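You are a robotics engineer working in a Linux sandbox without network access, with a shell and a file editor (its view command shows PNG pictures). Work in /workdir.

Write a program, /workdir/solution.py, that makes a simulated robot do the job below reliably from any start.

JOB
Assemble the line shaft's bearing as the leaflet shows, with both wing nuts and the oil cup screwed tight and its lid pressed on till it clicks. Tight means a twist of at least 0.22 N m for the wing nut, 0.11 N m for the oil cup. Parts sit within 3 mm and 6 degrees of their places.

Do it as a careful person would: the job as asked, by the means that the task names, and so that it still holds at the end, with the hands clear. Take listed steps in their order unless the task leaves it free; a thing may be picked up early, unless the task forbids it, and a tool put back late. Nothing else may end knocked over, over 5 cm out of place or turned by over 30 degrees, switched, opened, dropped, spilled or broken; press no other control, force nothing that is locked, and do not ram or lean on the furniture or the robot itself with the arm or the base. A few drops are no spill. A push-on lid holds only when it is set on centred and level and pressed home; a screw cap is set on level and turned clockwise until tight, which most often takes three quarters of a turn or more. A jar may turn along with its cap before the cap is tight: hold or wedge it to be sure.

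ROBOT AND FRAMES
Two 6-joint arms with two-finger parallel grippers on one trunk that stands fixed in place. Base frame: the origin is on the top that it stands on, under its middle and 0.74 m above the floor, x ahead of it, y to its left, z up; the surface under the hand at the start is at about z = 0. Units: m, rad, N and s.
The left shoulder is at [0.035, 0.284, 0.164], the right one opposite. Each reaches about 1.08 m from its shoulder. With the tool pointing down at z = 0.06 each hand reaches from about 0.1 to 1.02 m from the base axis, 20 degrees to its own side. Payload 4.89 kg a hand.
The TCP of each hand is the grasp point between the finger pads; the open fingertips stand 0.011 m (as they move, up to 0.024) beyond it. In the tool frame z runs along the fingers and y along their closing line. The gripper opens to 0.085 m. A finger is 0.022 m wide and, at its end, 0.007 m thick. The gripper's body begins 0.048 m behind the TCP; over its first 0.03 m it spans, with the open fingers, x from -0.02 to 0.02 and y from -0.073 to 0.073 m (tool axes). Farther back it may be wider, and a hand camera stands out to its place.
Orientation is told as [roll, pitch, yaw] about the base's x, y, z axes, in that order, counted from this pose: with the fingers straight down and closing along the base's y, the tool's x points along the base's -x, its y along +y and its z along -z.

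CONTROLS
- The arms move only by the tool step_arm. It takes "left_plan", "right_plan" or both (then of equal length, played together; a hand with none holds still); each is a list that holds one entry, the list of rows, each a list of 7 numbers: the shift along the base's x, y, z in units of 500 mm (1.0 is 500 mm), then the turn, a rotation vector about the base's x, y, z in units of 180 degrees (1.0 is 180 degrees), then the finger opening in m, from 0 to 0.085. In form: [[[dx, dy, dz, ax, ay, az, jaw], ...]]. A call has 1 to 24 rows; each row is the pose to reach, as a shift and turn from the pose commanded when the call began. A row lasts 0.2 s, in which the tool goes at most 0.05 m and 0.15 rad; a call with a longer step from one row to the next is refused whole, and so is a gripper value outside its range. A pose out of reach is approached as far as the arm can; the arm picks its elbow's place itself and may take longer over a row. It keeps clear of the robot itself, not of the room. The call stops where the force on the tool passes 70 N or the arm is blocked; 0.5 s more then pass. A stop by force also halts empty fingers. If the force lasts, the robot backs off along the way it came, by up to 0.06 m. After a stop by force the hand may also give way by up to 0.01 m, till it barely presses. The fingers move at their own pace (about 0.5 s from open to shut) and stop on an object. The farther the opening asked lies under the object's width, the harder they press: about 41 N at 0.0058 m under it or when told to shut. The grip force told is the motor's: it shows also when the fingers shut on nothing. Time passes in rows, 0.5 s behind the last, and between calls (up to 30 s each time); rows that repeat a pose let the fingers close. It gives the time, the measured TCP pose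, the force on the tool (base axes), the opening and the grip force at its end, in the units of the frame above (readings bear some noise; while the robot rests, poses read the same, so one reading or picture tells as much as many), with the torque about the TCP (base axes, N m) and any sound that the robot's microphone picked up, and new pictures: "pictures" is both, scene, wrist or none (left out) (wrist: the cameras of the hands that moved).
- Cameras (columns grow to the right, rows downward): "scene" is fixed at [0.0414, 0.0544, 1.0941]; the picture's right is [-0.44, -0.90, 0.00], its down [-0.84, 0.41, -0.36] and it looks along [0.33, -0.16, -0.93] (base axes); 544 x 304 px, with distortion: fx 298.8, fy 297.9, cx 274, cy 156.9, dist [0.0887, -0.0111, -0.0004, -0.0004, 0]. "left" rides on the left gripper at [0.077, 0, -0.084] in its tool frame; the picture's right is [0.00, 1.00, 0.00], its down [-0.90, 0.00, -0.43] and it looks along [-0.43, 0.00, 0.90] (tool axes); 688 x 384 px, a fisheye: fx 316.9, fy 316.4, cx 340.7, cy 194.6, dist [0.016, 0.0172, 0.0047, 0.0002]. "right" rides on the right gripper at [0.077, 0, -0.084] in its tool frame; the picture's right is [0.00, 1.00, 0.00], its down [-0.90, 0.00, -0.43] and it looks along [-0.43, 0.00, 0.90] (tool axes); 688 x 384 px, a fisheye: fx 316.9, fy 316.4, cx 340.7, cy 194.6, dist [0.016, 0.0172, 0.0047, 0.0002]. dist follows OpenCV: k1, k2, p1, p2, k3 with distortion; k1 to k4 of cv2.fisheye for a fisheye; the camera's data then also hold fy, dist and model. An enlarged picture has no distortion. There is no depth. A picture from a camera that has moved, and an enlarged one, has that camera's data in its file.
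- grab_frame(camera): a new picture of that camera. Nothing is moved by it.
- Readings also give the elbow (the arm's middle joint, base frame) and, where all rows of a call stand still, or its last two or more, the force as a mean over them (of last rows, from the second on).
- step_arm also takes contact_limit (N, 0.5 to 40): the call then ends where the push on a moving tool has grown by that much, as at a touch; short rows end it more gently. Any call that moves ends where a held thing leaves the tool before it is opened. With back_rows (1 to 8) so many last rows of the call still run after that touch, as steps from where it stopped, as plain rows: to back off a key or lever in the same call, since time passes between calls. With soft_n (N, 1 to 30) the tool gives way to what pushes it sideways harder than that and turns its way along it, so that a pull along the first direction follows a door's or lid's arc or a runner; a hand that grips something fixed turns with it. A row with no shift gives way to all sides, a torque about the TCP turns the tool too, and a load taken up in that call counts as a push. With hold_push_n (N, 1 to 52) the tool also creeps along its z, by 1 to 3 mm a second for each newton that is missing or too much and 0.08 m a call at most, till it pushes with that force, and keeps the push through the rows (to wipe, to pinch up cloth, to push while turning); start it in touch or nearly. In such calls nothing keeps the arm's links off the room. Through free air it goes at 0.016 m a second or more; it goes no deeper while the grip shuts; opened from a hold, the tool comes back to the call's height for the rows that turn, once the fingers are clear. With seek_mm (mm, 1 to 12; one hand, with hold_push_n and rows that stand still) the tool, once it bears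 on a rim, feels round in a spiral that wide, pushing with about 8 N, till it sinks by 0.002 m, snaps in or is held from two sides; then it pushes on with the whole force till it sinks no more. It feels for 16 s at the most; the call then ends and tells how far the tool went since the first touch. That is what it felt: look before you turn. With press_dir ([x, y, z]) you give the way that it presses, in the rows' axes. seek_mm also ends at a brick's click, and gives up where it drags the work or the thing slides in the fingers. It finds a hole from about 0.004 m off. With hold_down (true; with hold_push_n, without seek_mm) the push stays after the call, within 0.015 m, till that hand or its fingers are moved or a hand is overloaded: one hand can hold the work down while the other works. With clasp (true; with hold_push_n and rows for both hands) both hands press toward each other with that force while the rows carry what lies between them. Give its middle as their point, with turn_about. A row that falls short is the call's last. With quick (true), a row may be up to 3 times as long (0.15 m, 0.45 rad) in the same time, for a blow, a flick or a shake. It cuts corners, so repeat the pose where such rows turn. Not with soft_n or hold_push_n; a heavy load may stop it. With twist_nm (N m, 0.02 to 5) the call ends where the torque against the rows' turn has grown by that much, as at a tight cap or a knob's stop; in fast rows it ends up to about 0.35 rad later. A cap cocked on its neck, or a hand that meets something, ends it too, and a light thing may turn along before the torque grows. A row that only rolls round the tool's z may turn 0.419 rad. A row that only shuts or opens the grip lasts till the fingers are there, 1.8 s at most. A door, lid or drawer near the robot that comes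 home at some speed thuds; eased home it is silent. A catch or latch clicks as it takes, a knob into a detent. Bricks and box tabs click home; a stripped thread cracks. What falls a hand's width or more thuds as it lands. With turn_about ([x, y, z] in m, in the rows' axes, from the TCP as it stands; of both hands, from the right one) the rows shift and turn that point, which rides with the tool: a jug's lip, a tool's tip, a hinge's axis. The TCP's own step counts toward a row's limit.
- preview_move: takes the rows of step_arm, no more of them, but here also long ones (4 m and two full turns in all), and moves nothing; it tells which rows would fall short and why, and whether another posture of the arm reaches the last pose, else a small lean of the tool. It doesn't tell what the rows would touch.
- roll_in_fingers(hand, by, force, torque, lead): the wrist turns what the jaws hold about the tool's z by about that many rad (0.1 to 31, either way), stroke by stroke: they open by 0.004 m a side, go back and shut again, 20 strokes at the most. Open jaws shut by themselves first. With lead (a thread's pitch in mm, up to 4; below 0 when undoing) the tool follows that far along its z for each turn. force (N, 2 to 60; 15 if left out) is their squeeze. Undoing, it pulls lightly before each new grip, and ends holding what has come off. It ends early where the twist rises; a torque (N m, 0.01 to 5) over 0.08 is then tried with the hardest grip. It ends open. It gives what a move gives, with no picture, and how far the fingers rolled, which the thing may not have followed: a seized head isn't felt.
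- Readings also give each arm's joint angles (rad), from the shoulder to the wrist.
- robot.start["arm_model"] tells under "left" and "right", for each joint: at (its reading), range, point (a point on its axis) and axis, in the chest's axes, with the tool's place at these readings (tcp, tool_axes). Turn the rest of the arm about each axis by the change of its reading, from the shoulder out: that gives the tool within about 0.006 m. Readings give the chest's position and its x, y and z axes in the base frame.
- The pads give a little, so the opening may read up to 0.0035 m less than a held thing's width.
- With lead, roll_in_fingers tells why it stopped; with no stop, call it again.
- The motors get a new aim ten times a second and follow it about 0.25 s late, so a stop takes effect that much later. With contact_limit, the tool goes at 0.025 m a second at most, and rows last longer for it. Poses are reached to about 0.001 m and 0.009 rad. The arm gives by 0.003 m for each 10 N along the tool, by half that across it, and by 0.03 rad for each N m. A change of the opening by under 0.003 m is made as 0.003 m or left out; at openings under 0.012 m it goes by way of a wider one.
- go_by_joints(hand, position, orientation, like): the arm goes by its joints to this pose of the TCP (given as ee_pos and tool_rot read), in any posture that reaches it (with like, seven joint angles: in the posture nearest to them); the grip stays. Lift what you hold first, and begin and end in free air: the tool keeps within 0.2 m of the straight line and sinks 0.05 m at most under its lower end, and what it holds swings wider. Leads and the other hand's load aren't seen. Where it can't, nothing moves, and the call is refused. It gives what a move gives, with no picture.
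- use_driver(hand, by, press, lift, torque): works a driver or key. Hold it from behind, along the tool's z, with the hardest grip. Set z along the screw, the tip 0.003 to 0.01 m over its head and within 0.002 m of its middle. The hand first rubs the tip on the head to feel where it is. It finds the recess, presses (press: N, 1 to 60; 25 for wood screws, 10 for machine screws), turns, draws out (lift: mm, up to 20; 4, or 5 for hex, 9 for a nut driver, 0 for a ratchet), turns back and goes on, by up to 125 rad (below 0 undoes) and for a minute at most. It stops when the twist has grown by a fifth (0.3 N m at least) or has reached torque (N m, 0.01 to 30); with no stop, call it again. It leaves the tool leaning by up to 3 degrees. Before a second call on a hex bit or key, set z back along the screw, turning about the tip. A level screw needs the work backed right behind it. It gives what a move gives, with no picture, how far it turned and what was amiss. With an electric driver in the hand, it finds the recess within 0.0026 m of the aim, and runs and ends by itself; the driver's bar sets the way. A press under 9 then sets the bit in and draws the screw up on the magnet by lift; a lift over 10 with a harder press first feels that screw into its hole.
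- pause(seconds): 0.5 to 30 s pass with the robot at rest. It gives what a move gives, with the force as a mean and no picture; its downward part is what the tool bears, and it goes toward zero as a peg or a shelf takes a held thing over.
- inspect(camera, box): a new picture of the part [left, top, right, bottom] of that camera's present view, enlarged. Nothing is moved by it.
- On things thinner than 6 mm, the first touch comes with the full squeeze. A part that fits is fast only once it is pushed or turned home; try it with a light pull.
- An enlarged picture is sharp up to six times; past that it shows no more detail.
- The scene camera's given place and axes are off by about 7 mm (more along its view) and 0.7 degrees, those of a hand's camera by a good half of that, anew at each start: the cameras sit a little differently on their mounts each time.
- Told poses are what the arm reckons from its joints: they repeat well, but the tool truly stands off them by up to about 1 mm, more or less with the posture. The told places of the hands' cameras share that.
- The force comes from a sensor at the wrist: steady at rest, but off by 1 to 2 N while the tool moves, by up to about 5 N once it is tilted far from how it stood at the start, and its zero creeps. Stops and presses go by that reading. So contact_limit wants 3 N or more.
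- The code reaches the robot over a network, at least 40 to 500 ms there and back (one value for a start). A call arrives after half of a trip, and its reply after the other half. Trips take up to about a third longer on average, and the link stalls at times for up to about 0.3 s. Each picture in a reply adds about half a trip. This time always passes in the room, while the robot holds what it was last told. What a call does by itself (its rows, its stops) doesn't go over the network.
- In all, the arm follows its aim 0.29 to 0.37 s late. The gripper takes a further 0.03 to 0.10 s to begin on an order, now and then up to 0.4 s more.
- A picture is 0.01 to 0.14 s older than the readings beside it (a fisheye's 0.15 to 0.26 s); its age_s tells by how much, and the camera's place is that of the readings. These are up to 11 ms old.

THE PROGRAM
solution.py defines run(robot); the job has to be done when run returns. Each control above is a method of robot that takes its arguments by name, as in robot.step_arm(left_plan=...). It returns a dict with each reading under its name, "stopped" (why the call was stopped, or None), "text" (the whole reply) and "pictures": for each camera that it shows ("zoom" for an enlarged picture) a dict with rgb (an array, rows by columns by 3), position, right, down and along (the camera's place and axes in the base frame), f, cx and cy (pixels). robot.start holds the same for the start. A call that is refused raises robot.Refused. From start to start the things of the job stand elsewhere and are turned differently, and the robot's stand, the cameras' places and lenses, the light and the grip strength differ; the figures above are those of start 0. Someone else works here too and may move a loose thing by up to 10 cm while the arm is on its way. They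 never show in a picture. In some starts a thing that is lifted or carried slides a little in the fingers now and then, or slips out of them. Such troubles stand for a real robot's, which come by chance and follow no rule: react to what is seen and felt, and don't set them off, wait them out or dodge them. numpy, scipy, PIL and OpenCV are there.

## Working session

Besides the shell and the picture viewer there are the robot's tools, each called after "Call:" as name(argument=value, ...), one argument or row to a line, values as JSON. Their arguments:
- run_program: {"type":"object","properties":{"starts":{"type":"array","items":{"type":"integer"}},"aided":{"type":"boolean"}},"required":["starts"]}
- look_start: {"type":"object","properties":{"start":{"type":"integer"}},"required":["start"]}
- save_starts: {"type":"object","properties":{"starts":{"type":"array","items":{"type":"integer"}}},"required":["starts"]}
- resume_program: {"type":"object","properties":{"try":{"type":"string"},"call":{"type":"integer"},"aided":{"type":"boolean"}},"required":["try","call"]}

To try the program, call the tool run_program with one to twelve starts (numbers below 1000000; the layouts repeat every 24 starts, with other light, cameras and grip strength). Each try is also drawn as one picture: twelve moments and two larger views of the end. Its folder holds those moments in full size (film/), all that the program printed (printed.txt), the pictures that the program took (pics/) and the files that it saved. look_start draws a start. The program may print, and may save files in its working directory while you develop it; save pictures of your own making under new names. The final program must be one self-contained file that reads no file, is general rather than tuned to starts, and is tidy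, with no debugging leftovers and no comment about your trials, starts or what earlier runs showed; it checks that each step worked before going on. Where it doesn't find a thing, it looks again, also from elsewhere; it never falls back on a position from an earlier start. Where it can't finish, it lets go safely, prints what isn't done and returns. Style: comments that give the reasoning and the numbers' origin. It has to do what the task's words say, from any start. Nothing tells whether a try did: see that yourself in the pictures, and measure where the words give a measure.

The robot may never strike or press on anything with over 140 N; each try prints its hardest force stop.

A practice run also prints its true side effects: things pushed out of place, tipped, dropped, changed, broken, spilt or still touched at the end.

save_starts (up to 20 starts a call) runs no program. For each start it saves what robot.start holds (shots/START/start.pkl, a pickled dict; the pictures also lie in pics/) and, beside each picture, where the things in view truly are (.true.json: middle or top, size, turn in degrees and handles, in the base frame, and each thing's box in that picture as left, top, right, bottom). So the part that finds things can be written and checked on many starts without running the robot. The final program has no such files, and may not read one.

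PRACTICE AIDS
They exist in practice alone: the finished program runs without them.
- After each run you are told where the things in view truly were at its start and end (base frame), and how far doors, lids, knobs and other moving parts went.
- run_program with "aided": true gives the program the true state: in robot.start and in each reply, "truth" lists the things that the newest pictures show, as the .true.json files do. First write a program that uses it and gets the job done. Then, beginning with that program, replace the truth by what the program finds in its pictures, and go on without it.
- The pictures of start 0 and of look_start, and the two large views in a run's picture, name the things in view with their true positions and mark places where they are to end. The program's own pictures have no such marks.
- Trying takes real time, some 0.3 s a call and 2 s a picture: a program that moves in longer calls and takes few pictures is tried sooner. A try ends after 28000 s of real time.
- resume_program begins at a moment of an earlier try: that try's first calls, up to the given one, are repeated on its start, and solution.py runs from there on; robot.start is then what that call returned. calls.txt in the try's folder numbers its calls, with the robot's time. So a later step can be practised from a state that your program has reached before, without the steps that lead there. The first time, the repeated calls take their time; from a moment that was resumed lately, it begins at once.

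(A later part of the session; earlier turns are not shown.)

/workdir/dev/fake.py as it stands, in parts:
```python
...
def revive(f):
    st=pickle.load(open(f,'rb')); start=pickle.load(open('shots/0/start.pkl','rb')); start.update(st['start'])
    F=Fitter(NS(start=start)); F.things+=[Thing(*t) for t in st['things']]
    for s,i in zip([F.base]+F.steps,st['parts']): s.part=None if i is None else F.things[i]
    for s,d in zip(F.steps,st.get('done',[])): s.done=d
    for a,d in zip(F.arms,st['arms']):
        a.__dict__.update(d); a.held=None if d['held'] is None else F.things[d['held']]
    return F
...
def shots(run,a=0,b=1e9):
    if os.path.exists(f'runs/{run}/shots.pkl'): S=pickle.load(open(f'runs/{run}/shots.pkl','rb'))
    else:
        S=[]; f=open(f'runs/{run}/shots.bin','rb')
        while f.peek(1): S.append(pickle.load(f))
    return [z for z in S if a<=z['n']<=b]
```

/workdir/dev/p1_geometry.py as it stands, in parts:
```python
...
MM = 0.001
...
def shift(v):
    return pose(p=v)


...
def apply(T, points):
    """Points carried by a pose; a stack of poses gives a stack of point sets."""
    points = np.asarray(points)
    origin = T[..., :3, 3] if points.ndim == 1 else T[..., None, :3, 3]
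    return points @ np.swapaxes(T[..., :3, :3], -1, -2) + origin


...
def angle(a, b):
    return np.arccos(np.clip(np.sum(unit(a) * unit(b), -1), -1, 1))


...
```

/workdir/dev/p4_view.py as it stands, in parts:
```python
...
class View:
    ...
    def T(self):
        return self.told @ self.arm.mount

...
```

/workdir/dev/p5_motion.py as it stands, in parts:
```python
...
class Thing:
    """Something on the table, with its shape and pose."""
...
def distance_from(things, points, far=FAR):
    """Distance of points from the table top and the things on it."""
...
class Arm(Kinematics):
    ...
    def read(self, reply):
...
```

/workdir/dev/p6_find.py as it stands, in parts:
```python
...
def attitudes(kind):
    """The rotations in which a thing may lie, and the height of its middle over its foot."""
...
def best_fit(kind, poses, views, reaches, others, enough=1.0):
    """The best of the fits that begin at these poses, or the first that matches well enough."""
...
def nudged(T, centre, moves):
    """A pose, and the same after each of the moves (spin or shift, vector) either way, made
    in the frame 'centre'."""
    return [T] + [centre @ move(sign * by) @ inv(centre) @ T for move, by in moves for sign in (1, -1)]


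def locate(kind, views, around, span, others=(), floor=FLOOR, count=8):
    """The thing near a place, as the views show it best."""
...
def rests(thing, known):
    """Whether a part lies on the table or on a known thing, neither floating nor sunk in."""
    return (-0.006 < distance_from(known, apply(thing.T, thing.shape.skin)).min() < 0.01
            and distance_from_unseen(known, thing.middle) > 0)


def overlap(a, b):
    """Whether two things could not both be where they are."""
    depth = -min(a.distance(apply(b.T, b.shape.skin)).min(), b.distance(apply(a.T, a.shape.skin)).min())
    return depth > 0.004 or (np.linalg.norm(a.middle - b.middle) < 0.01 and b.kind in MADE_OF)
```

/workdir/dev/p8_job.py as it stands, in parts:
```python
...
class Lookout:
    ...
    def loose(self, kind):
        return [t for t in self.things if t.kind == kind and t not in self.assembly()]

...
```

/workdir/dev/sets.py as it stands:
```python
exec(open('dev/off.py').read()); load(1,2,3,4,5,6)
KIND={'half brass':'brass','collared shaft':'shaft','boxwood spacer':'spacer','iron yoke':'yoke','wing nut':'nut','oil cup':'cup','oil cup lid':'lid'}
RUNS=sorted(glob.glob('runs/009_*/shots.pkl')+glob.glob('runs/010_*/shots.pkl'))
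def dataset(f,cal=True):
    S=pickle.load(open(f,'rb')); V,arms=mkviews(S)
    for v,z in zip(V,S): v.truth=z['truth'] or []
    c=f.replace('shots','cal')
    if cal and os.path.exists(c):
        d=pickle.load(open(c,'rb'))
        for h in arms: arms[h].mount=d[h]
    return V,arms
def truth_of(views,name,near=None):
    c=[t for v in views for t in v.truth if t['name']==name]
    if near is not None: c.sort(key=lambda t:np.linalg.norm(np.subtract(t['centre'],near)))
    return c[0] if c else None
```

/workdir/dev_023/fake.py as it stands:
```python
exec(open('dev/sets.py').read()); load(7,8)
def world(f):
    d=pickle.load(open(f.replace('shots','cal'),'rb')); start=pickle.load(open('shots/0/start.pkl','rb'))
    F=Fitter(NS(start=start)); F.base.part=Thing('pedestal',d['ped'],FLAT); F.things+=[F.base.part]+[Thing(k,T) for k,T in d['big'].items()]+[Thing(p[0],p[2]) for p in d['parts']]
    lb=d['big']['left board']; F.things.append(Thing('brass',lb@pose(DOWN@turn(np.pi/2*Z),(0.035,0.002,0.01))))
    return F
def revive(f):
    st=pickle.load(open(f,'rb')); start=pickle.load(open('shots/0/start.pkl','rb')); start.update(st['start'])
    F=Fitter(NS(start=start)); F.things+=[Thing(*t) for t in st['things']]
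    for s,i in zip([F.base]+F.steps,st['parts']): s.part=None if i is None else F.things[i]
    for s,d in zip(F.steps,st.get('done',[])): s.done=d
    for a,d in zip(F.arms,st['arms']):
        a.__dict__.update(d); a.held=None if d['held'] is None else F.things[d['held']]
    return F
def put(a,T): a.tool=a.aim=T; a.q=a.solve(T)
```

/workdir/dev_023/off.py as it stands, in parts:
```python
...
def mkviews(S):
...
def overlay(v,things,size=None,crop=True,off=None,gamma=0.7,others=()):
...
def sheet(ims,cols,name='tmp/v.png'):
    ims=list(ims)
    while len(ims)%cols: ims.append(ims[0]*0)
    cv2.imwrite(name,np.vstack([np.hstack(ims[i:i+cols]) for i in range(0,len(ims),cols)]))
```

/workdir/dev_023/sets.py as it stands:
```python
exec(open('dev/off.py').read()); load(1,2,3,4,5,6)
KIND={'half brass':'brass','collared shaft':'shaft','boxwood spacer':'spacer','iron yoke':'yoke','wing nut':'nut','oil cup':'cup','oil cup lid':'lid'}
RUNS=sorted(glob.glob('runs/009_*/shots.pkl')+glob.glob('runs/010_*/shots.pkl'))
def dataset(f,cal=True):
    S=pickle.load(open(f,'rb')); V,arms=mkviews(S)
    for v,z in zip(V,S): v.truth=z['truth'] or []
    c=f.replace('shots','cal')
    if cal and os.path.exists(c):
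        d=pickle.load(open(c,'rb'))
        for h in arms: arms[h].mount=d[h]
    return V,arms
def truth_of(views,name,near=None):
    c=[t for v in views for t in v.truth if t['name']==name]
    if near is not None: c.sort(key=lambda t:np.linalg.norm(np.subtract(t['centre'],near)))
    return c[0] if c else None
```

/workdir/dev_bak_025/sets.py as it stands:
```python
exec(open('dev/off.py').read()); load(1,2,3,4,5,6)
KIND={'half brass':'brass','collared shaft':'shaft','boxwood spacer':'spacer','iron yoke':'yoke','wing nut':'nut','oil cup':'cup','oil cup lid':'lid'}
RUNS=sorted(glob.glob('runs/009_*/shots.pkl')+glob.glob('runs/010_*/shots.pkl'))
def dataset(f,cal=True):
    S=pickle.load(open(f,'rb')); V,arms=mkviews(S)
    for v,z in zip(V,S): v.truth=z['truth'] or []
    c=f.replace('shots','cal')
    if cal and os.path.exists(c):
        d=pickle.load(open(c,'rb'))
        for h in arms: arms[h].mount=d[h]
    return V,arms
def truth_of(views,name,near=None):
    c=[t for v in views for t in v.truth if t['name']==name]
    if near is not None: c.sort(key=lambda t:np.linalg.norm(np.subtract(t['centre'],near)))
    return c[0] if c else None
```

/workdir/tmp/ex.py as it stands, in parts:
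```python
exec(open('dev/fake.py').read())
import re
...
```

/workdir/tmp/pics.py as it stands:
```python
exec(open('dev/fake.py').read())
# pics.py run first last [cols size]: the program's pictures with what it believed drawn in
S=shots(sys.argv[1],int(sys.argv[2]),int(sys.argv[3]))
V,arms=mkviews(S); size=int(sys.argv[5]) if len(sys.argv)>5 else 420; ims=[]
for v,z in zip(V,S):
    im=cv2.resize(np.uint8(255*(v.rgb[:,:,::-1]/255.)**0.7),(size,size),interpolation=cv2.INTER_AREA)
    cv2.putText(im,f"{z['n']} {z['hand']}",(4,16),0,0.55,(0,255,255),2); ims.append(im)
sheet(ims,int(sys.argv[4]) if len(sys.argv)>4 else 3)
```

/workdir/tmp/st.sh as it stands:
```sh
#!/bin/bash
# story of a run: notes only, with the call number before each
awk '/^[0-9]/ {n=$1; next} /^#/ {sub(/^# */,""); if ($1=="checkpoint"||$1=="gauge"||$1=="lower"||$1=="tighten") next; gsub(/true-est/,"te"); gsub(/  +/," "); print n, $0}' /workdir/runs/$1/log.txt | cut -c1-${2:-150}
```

```bash
cd /workdir && for s in 120 123 133 137 140 141 143; do echo "== $s"; tmp/st.sh 026_start$s 120 | grep "INJECT\|: \|plan None" | sed 's/ in pedestal frame.*//' | awk '{$1=$1};1' | cut -c1-90; done
```

```text
== 120
96 plan None
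107 shaft: the shaft has slipped out
253 INJECT drop spacer [0.351 0.071 0.153]
255 second spacer: the spacer has slipped out
264 second spacer: the spacer is not where it was
623 INJECT drop nut [0.334 0.019 0.163]
625 second wing nut: the nut has slipped out
634 second wing nut: the nut is not where it was
718 INJECT drop nut [ 0.371 -0.009 0.15 ]
720 second wing nut: the nut has slipped out
771 plan None
785 second wing nut: the nut lay where it could not be taken for mounting
972 INJECT drop cup [ 0.299 -0.006 0.156]
974 oil cup: the cup has slipped out
983 oil cup: the cup is not where it was
1033 plan None
1047 oil cup: the cup lay where it could not be taken for mounting
== 123
105 INJECT drop shaft [0.358 0.142 0.14 ]
107 shaft: the shaft has slipped out
169 INJECT drop brass [0.305 0.121 0.132]
171 upper half brass: the brass has slipped out
180 upper half brass: the brass is not where it was
347 INJECT drop spacer [0.179 0.058 0.113]
349 second spacer: the spacer has slipped out
419 plan None
433 first wing nut: the nut lay where it could not be taken for mounting
664 INJECT drop nut [ 0.379 -0.006 0.149]
666 second wing nut: the nut has slipped out
710 INJECT drop nut [0.253 0.135 0.162]
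712 second wing nut: the nut has slipped out
922 INJECT drop cup [0.262 0.033 0.179]
924 oil cup: the cup has slipped out
933 oil cup: the cup is not where it was
1018 INJECT drop cup [0.26 0.072 0.147]
1020 oil cup: the cup has slipped out
1109 oil cup: the left arm was stopped: stopped in row 24 (left hand): the arm was blocked
1128 oil cup: the left arm was stopped: out of reach
1156 oil cup: the left arm was stopped: out of reach
1183 oil cup: the left arm was stopped: out of reach
1275 oil cup: the cup is not where it was
1360 oil cup: the left arm was stopped: out of reach
1410 oil cup: the cup has slid in the fingers
1430 oil cup: the left arm was stopped: out of reach
1527 oil cup: the cup is not where it was
1710 INJECT drop lid [0.297 0.013 0.182]
1710 lid: the lid has slipped out
1730 lid: the lid is not where it was
== 133
67 INJECT drop brass [0.397 0.54 0.158]
226 INJECT drop brass [0.27 0.076 0.151]
347 INJECT drop shaft [0.24 0.066 0.088]
349 shaft: the shaft has slipped out
531 second spacer: the spacer has slipped out
552 INJECT drop spacer [0.298 0.137 0.128]
554 second spacer: the spacer has slipped out
574 INJECT drop spacer [0.253 0.119 0.122]
576 second spacer: the spacer has slipped out
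680 INJECT drop yoke [0.261 0.021 0.173]
682 yoke: the yoke has slipped out
692 yoke: the yoke is not where it was
744 yoke: the yoke is not where it was
794 yoke: the yoke is not where it was
846 yoke: the yoke is not where it was
929 yoke: the yoke has moved
971 yoke: the fingers did not shut on the yoke as they should
1068 plan None
1083 first wing nut: the nut lay where it could not be taken for mounting
1626 INJECT drop lid [ 0.285 -0.031 0.146]
1628 lid: the lid has slipped out
1649 INJECT drop lid [0.24 0.066 0.174]
1651 lid: the lid has slipped out
1661 lid: the lid is not where it was
== 137
67 INJECT drop brass [0.316 0.028 0.118]
146 INJECT drop brass [0.344 0.071 0.146]
148 upper half brass: the brass has slipped out
157 upper half brass: the brass is not where it was
220 INJECT drop brass [0.317 0.027 0.137]
222 upper half brass: the brass has slipped out
307 INJECT drop spacer [0.377 0.022 0.113]
309 first spacer: the spacer has slipped out
410 INJECT drop yoke [ 0.323 -0.001 0.138]
412 yoke: the yoke has slipped out
421 yoke: the yoke is not where it was
746 INJECT drop nut [0.258 0.036 0.119]
748 second wing nut: the left arm was stopped: left the tool
775 INJECT drop nut [0.257 0.035 0.134]
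777 second wing nut: the nut has slipped out
786 second wing nut: the nut is not where it was
836 plan None
850 second wing nut: the nut lay where it could not be taken for mounting
== 140
97 shaft: the shaft has moved
106 shaft: the shaft is not where it was
167 INJECT drop shaft [0.522 0.317 0.18 ]
169 shaft: the shaft has slipped out
238 INJECT drop shaft [0.253 0.008 0.096]
240 shaft: the shaft has slipped out
283 INJECT drop brass [0.254 0.008 0.101]
285 upper half brass: the brass has slipped out
330 INJECT drop spacer [ 0.258 -0.052 0.113]
332 first spacer: the spacer has slipped out
413 INJECT drop yoke [ 0.283 -0.078 0.166]
415 yoke: the yoke has slipped out
424 yoke: the yoke is not where it was
476 yoke: the yoke is not where it was
592 plan None
606 first wing nut: the nut lay where it could not be taken for mounting
== 141
68 INJECT drop brass [ 0.347 -0.013 0.164]
143 INJECT drop brass [0.339 0.011 0.151]
335 INJECT drop spacer [ 0.253 -0.087 0.12 ]
337 first spacer: the spacer has slipped out
347 first spacer: the spacer is not where it was
433 first spacer: the first spacer does not go in
515 first spacer: the first spacer does not go in
530 first spacer: the spacer is not where it was
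609 first spacer: the first spacer does not go in
625 first spacer: the spacer is not where it was
677 first spacer: the spacer is not where it was
739 INJECT drop spacer [0.356 0.18 0.089]
741 first spacer: the spacer has slipped out
775 first spacer: the first spacer does not go in
790 first spacer: the spacer is not where it was
841 first spacer: the spacer is not where it was
914 second spacer: the spacer has moved
924 second spacer: the spacer is not where it was
1095 INJECT drop nut [ 0.254 -0.087 0.119]
1097 first wing nut: the left arm was stopped: left the tool
1101 first wing nut: the nut is held fast
1297 INJECT drop nut [ 0.353 -0.02 0.119]
1299 second wing nut: the left arm was stopped: left the tool
1303 second wing nut: the nut is held fast
== 143
154 INJECT drop brass [ 0.241 -0.048 0.12 ]
156 upper half brass: the brass has slipped out
283 INJECT drop yoke [ 0.248 -0.058 0.172]
285 yoke: the yoke has slipped out
294 yoke: the yoke is not where it was
571 plan None
585 second wing nut: the nut lay where it could not be taken for mounting
922 INJECT drop lid [ 0.296 -0.306 0.07 ]
924 lid: the lid has slipped out
933 lid: the lid is not where it was
1018 INJECT drop lid [ 0.307 -0.104 0.252]
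1020 lid: the lid has slipped out
```

```bash
cd /workdir && awk '/^[0-9]/ {n=$1; next} /^#/ {if (n>=330 && n<=910) {sub(/^# */,""); gsub(/  +/," "); print n, $0}}' runs/026_start141/log.txt | grep -v checkpoint | cut -c1-140; grep "^42[6-9] \|^43[0-3] " runs/026_start141/log.txt | cut -c1-300
```

```text
335 INJECT drop spacer [ 0.253 -0.087 0.12 ] in pedestal frame [-0.06 0. 0.12]
337 first spacer: the spacer has slipped out
347 examine spacer 0.85 [ 0.2532 -0.0873 0.0679] 0.0 true-est [-0.2 0.3 32.1] tilt 25 yaw -132.0
347 first spacer: the spacer is not where it was
393 found spacer [0.372 0.109 0.006] 0.76 true-est [-1.2 -1.7 0.5] tilt 0 yaw -174.0
393 found spacer [ 0.563 -0.36 0.012] 0.4 true-est [-309.8 272.5 87.7] tilt 25 yaw -132.0
400 examine spacer 0.8 [0.371 0.1076 0.0061] 1.0 true-est [-0. -0.6 -0.1] tilt 0 yaw -174.0
400 plan ('left', 1.09, 0.026, 0.003, None)
416 gauge 0.71 0.56 [0.2, 47.7, 26.8]
420 gauge 0.69 0.6 [0.1, 40.0, 6.7]
424 gauge 0.7 0.61 [0.4, 39.8, 12.7]
428 gauge 0.71 0.61 [0.5, 39.6, 8.8]
429 lower 11.6 [0.5, 11.6, 13.9] [-1. -2. 0.1]
433 first spacer: the first spacer does not go in
481 found spacer [0.34 0.261 0.018] 0.76 true-est [-0. -1.6 -1.8] tilt 0 yaw 170.0
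481 found spacer [0.465 0.021 0.023] 0.41 true-est [-210.8 -109.5 48.7] tilt 0 yaw -115.0
488 examine spacer 0.84 [0.3394 0.2605 0.017 ] 1.0 true-est [ 0.6 -1.5 -1. ] tilt 0 yaw 170.0
488 plan ('left', 0.94, 0.026, 0.006, None)
506 gauge 0.68 0.68 [0.9, 46.0, 21.0]
510 gauge 0.68 0.7 [0.3, 40.0, 2.3]
511 lower 11.5 [1.1, 11.5, 10.9] [ 0.8 -2. 1.3]
515 first spacer: the first spacer does not go in
530 examine spacer 0.52 [0.4648 0.0215 0.0233] 68.0 true-est [-212.8 -109.5 48.7] tilt 0 yaw -115.0
530 first spacer: the spacer is not where it was
575 found spacer [0.34 0.26 0.018] 0.7 true-est [-0.5 -1.3 -2.2] tilt 0 yaw -25.0
575 found spacer [ 0.543 -0.361 0.028] 0.49 true-est [-290.6 273.2 44.1] tilt 0 yaw -115.0
582 examine spacer 0.83 [0.3392 0.2602 0.0167] 1.0 true-est [-0.2 -1.2 -0.7] tilt 0 yaw -25.0
582 plan ('left', 0.95, 0.026, 0.006, None)
600 gauge 0.67 0.66 [0.5, 47.2, 13.9]
604 gauge 0.68 0.67 [0.5, 39.8, 7.7]
605 lower 11.5 [0.9, 11.5, 5.8] [ 0. -0.1 0.8]
609 first spacer: the first spacer does not go in
625 examine spacer 0.54 [ 0.5426 -0.3612 0.0279] 82.0 true-est [-288.6 272.2 44.1] tilt 0 yaw -115.0
625 first spacer: the spacer is not where it was
671 found spacer [0.339 0.26 0.018] 0.57 true-est [ 0.4 -0.8 -2. ] tilt 0 yaw 63.0
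671 found spacer [ 0.565 -0.36 0.015] 0.4 true-est [-311. 270.6 57.3] tilt 0 yaw -115.0
677 examine spacer 0.43 [ 0.565 -0.3596 0.0147] 84.0 true-est [-311. 270.6 57.3] tilt 0 yaw -115.0
677 first spacer: the spacer is not where it was
721 found spacer [0.339 0.26 0.018] 0.6 true-est [-0.5 -0.8 -2.1] tilt 0 yaw 63.0
721 found spacer [0.465 0.021 0.023] 0.32 true-est [-210.9 -110.1 49.1] tilt 0 yaw -115.0
728 examine spacer 0.84 [0.339 0.26 0.0168] 1.0 true-est [-0. -1. -0.8] tilt 0 yaw 63.0
728 plan ('left', 0.95, 0.026, 0.006, None)
739 INJECT drop spacer [0.356 0.18 0.089] in pedestal frame [0.174 0.166 0.089]
741 first spacer: the spacer has slipped out
750 examine spacer 0.84 [0.3569 0.1845 0.0168] 1.0 true-est [-0.9 -1.5 -0.8] tilt 0 yaw 17.0
750 plan ('left', 0.96, 0.026, 0.006, None)
766 gauge 0.69 0.67 [0.9, 47.3, 12.2]
770 gauge 0.68 0.69 [1.0, 40.0, 3.2]
771 lower 10.6 [1.3, 10.6, 12.9] [ 1.4 -1.8 1.5]
775 first spacer: the first spacer does not go in
790 examine spacer 0.51 [0.4649 0.0211 0.0229] 68.0 true-est [-211.9 -109.1 49.1] tilt 0 yaw -136.0
790 first spacer: the spacer is not where it was
835 found spacer [0.34 0.26 0.018] 0.54 true-est [ 0.1 -1.2 -2.3] tilt 0 yaw -26.0
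835 found spacer [ 0.476 -0.216 0.018] 0.5 true-est [-222.9 128.5 54.5] tilt 0 yaw -136.0
841 examine spacer 0.53 [ 0.4759 -0.2165 0.0175] 57.0 true-est [-222.9 128.5 54.5] tilt 0 yaw -136.0
841 first spacer: the spacer is not where it was
888 found spacer [ 0.253 -0.086 0.075] 0.64 true-est [-0.2 -1.6 -2.5] tilt 0 yaw -136.0
888 found spacer [ 0.287 -0.034 0.098] 0.5 true-est [-34.3 -54. -25.7] tilt 0 yaw -136.0
894 examine spacer 0.81 [ 0.2535 -0.0878 0.0731] 0.0 true-est [-0.5 -0.2 -1.1] tilt 0 yaw -136.0
901 inspect 0.79 0.72 [1.3, 0.5, 9.5] true-est [-0.4 -2.3 -0.6] tilt 0 yaw -136.0
901 ==== second spacer
426 t1066.7 pause seconds=1.0 | [ 0.2535 -0.0866  0.1332] F[ 0.  -1.1 -0.2] M[ 0.15 -0.01  0.  ] w0.0244 g40.0 | [ 0.3077 -0.2132  0.1766] F[-0.8  1.4  0.1] M[-0.14  0.05 -0.06] w0.0852 g0.0
427 inspect right
428 inspect left
429 t1069.5 step_arm left_plan=1 | [ 0.2531 -0.0876  0.1328] F[-0.2 -1.1 -0.5] M[ 0.15 -0.05 -0.01] w0.0244 g39.8
433 t1084.2 step_arm left_plan=8 | [ 0.2539 -0.0862  0.145 ] F[ 0.5 -0.6 -0.3] M[ 0.09  0.04 -0.03] w0.024 g39.6
```

```bash
cd /workdir && python tmp/pics.py 026_start141 405 440 4 400
```

```text
(no output)
```

View /workdir/tmp/v.png

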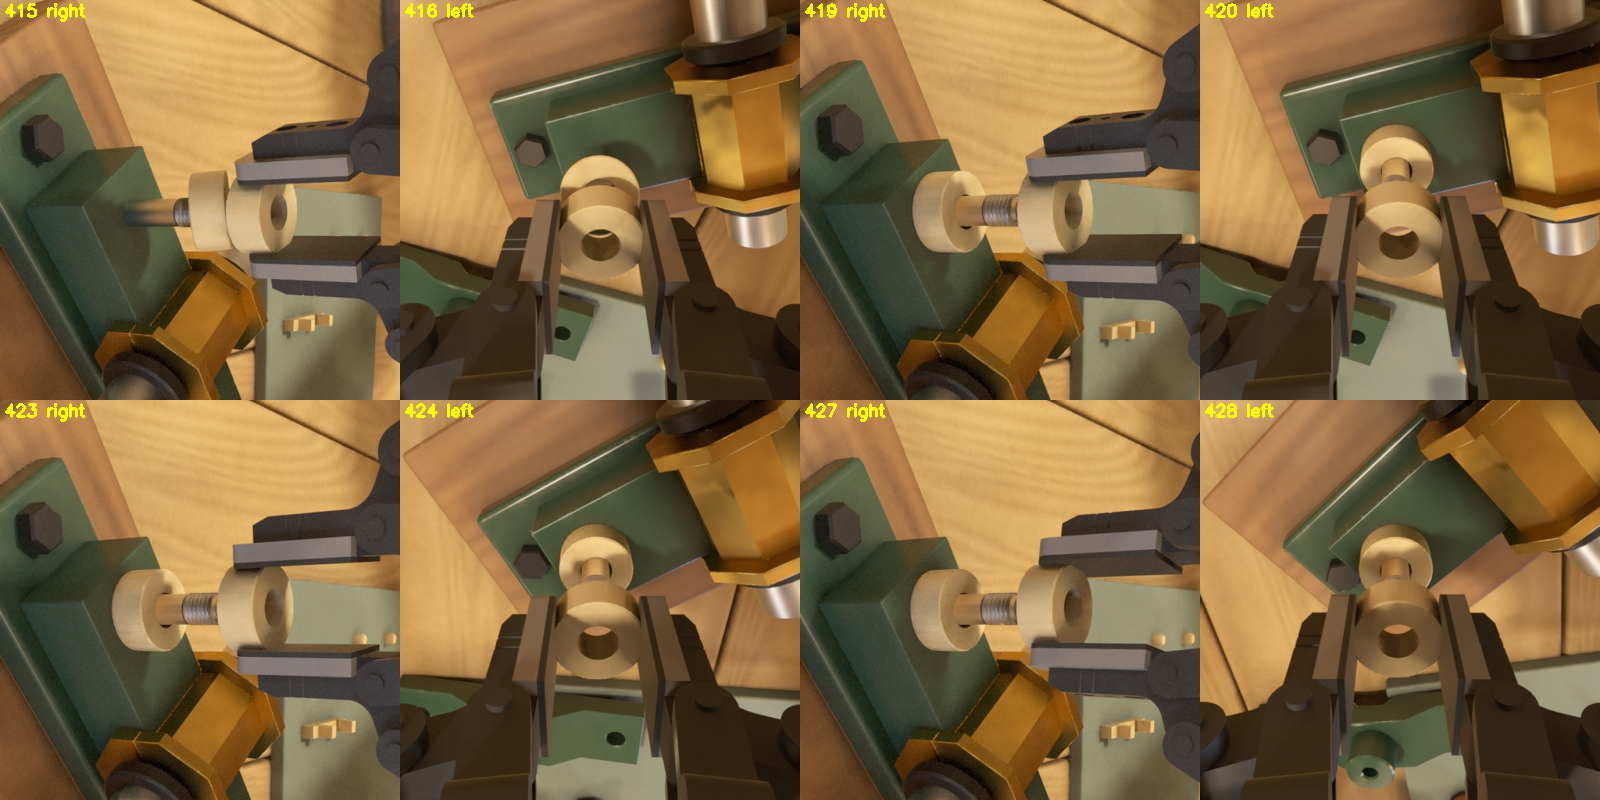

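```bash
cd /workdir && cat > tmp/y.py <<'E'
exec(open('dev/fake.py').read())
run='026_start121'; Z2=shots(run,672,677)[-2:]; V,arms=mkviews(Z2); arms[Z2[0]['hand']].mount=Z2[0]['mount']
things=[Thing(k,T) for k,T in Z2[0]['things']]; prev=shots(run,660,670)[-1]
print([t for t in Z2[0]['truth'] if 'shaft' in t['name'] or 'brass' in t['name']])
F=revive(f'runs/{run}/cp_survey9.pkl'); part=F.loose('shaft')[0]
t=best_fit('shaft',nudged(part.T,shift(part.middle),[(spin,0.1*Z),(spin,0.1*X),(spin,0.1*Y)]),V,np.array([4,3,2,1.5,1.2,0.9])*MM,things)
print(t.match,t.shown,t.middle,np.degrees(angle(t.T[:3,2],Z)),rests(t,things),distance_from(things,apply(t.T,t.shape.skin)).min(),[o.kind for o in things if overlap(t,o)],apply(t.T,t.shape.skin)[:,2].min())
S=shots(run,120,186); hands=''.join(z['hand'][0] for z in S); k=hands.find('l'*7+'r'*7); W,arms2=mkviews(S[k:])
for h,a in zip(('left','right'),F.arms): arms2[h].mount=a.mount
near=W[4:7]+W[11:14]
sheet([overlay(v,[t],400,others=things,crop=False) for v in V+near],4)
R,h=attitudes('shaft'); print(np.unique(np.round(np.degrees(angle(R[:,:,2],Z)))),np.unique(np.round(h,3)))
for fl in (0.0,0.005,0.011,0.022):
    u=locate('shaft',V,t.middle,0.014,things,fl); print(fl,u.match,u.middle)
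E
python tmp/y.py
```

```text
[{'name': 'half brass', 'centre': [0.222, 0.04, 0.056], 'size': [0.05, 0.052, 0.025], 'yaw': -128.0, 'tilt': 29, 'foot_top_z': [0.033, 0.079]}, {'name': 'half brass', 'centre': [0.365, 0.337, 0.023], 'size': [0.05, 0.052, 0.025], 'yaw': 90.0, 'tilt': 180, 'foot_top_z': [0.01, 0.035]}, {'name': 'collared shaft', 'centre': [0.293, 0.027, 0.044], 'size': [0.036, 0.11, 0.036], 'yaw': -108.0, 'tilt': 46, 'foot_top_z': [-0.009, 0.098]}]
0.6559186549502423 2.0 [0.29411568 0.02693148 0.04431815] 50.06269206892772 True 0.00018591759726405144 ['brass'] 0.00033191933736152757
[45. 54. 63. 72. 81. 90.] [0.015 0.02  0.028 0.035 0.042 0.047]
0.0 0.6513745722530737 [0.2941361  0.02693053 0.04433508]
0.005 0.6510680298032596 [0.29413504 0.02692954 0.04433252]
0.011 0.6501364845312909 [0.29413986 0.02695456 0.04437677]
0.022 0.23978671252336098 [0.294866   0.02817317 0.04477291]
```

View /workdir/tmp/v.png

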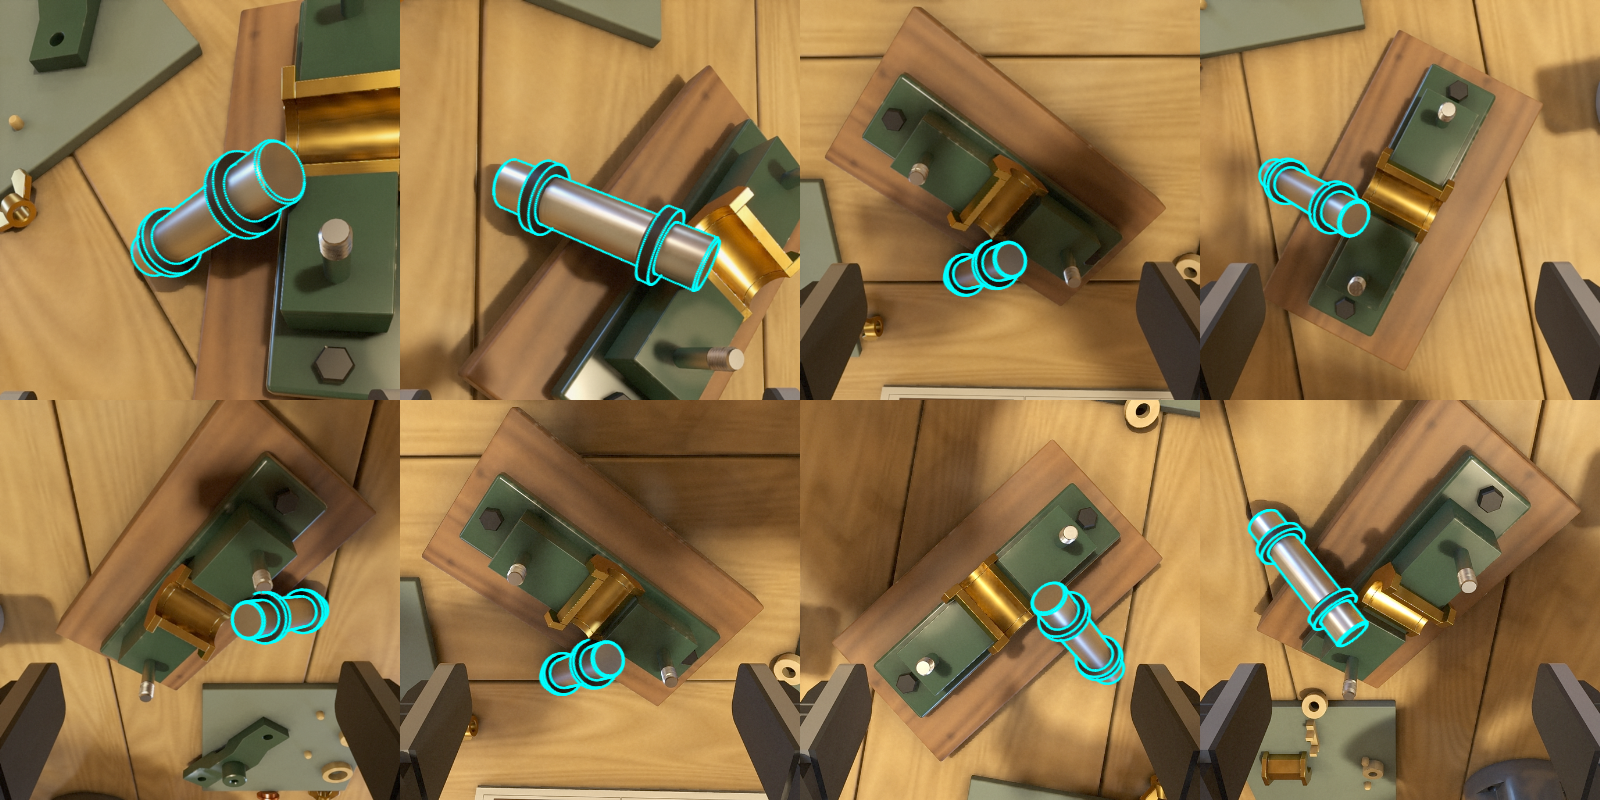

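```bash
cd /workdir && ls && wc -l dev/p*.py
```

```text
__pycache__
dev
dev_023
dev_bak_025
lib0.py
mk.sh
pics
runs
shots
solution.py
start0
tmp
   319 dev/p1_geometry.py
    59 dev/p2_models.py
   157 dev/p3_arm.py
   182 dev/p4_view.py
   357 dev/p5_motion.py
   271 dev/p6_find.py
   220 dev/p7_grasp.py
   818 dev/p8_job.py
     8 dev/p9_run.py
  2391 total
```

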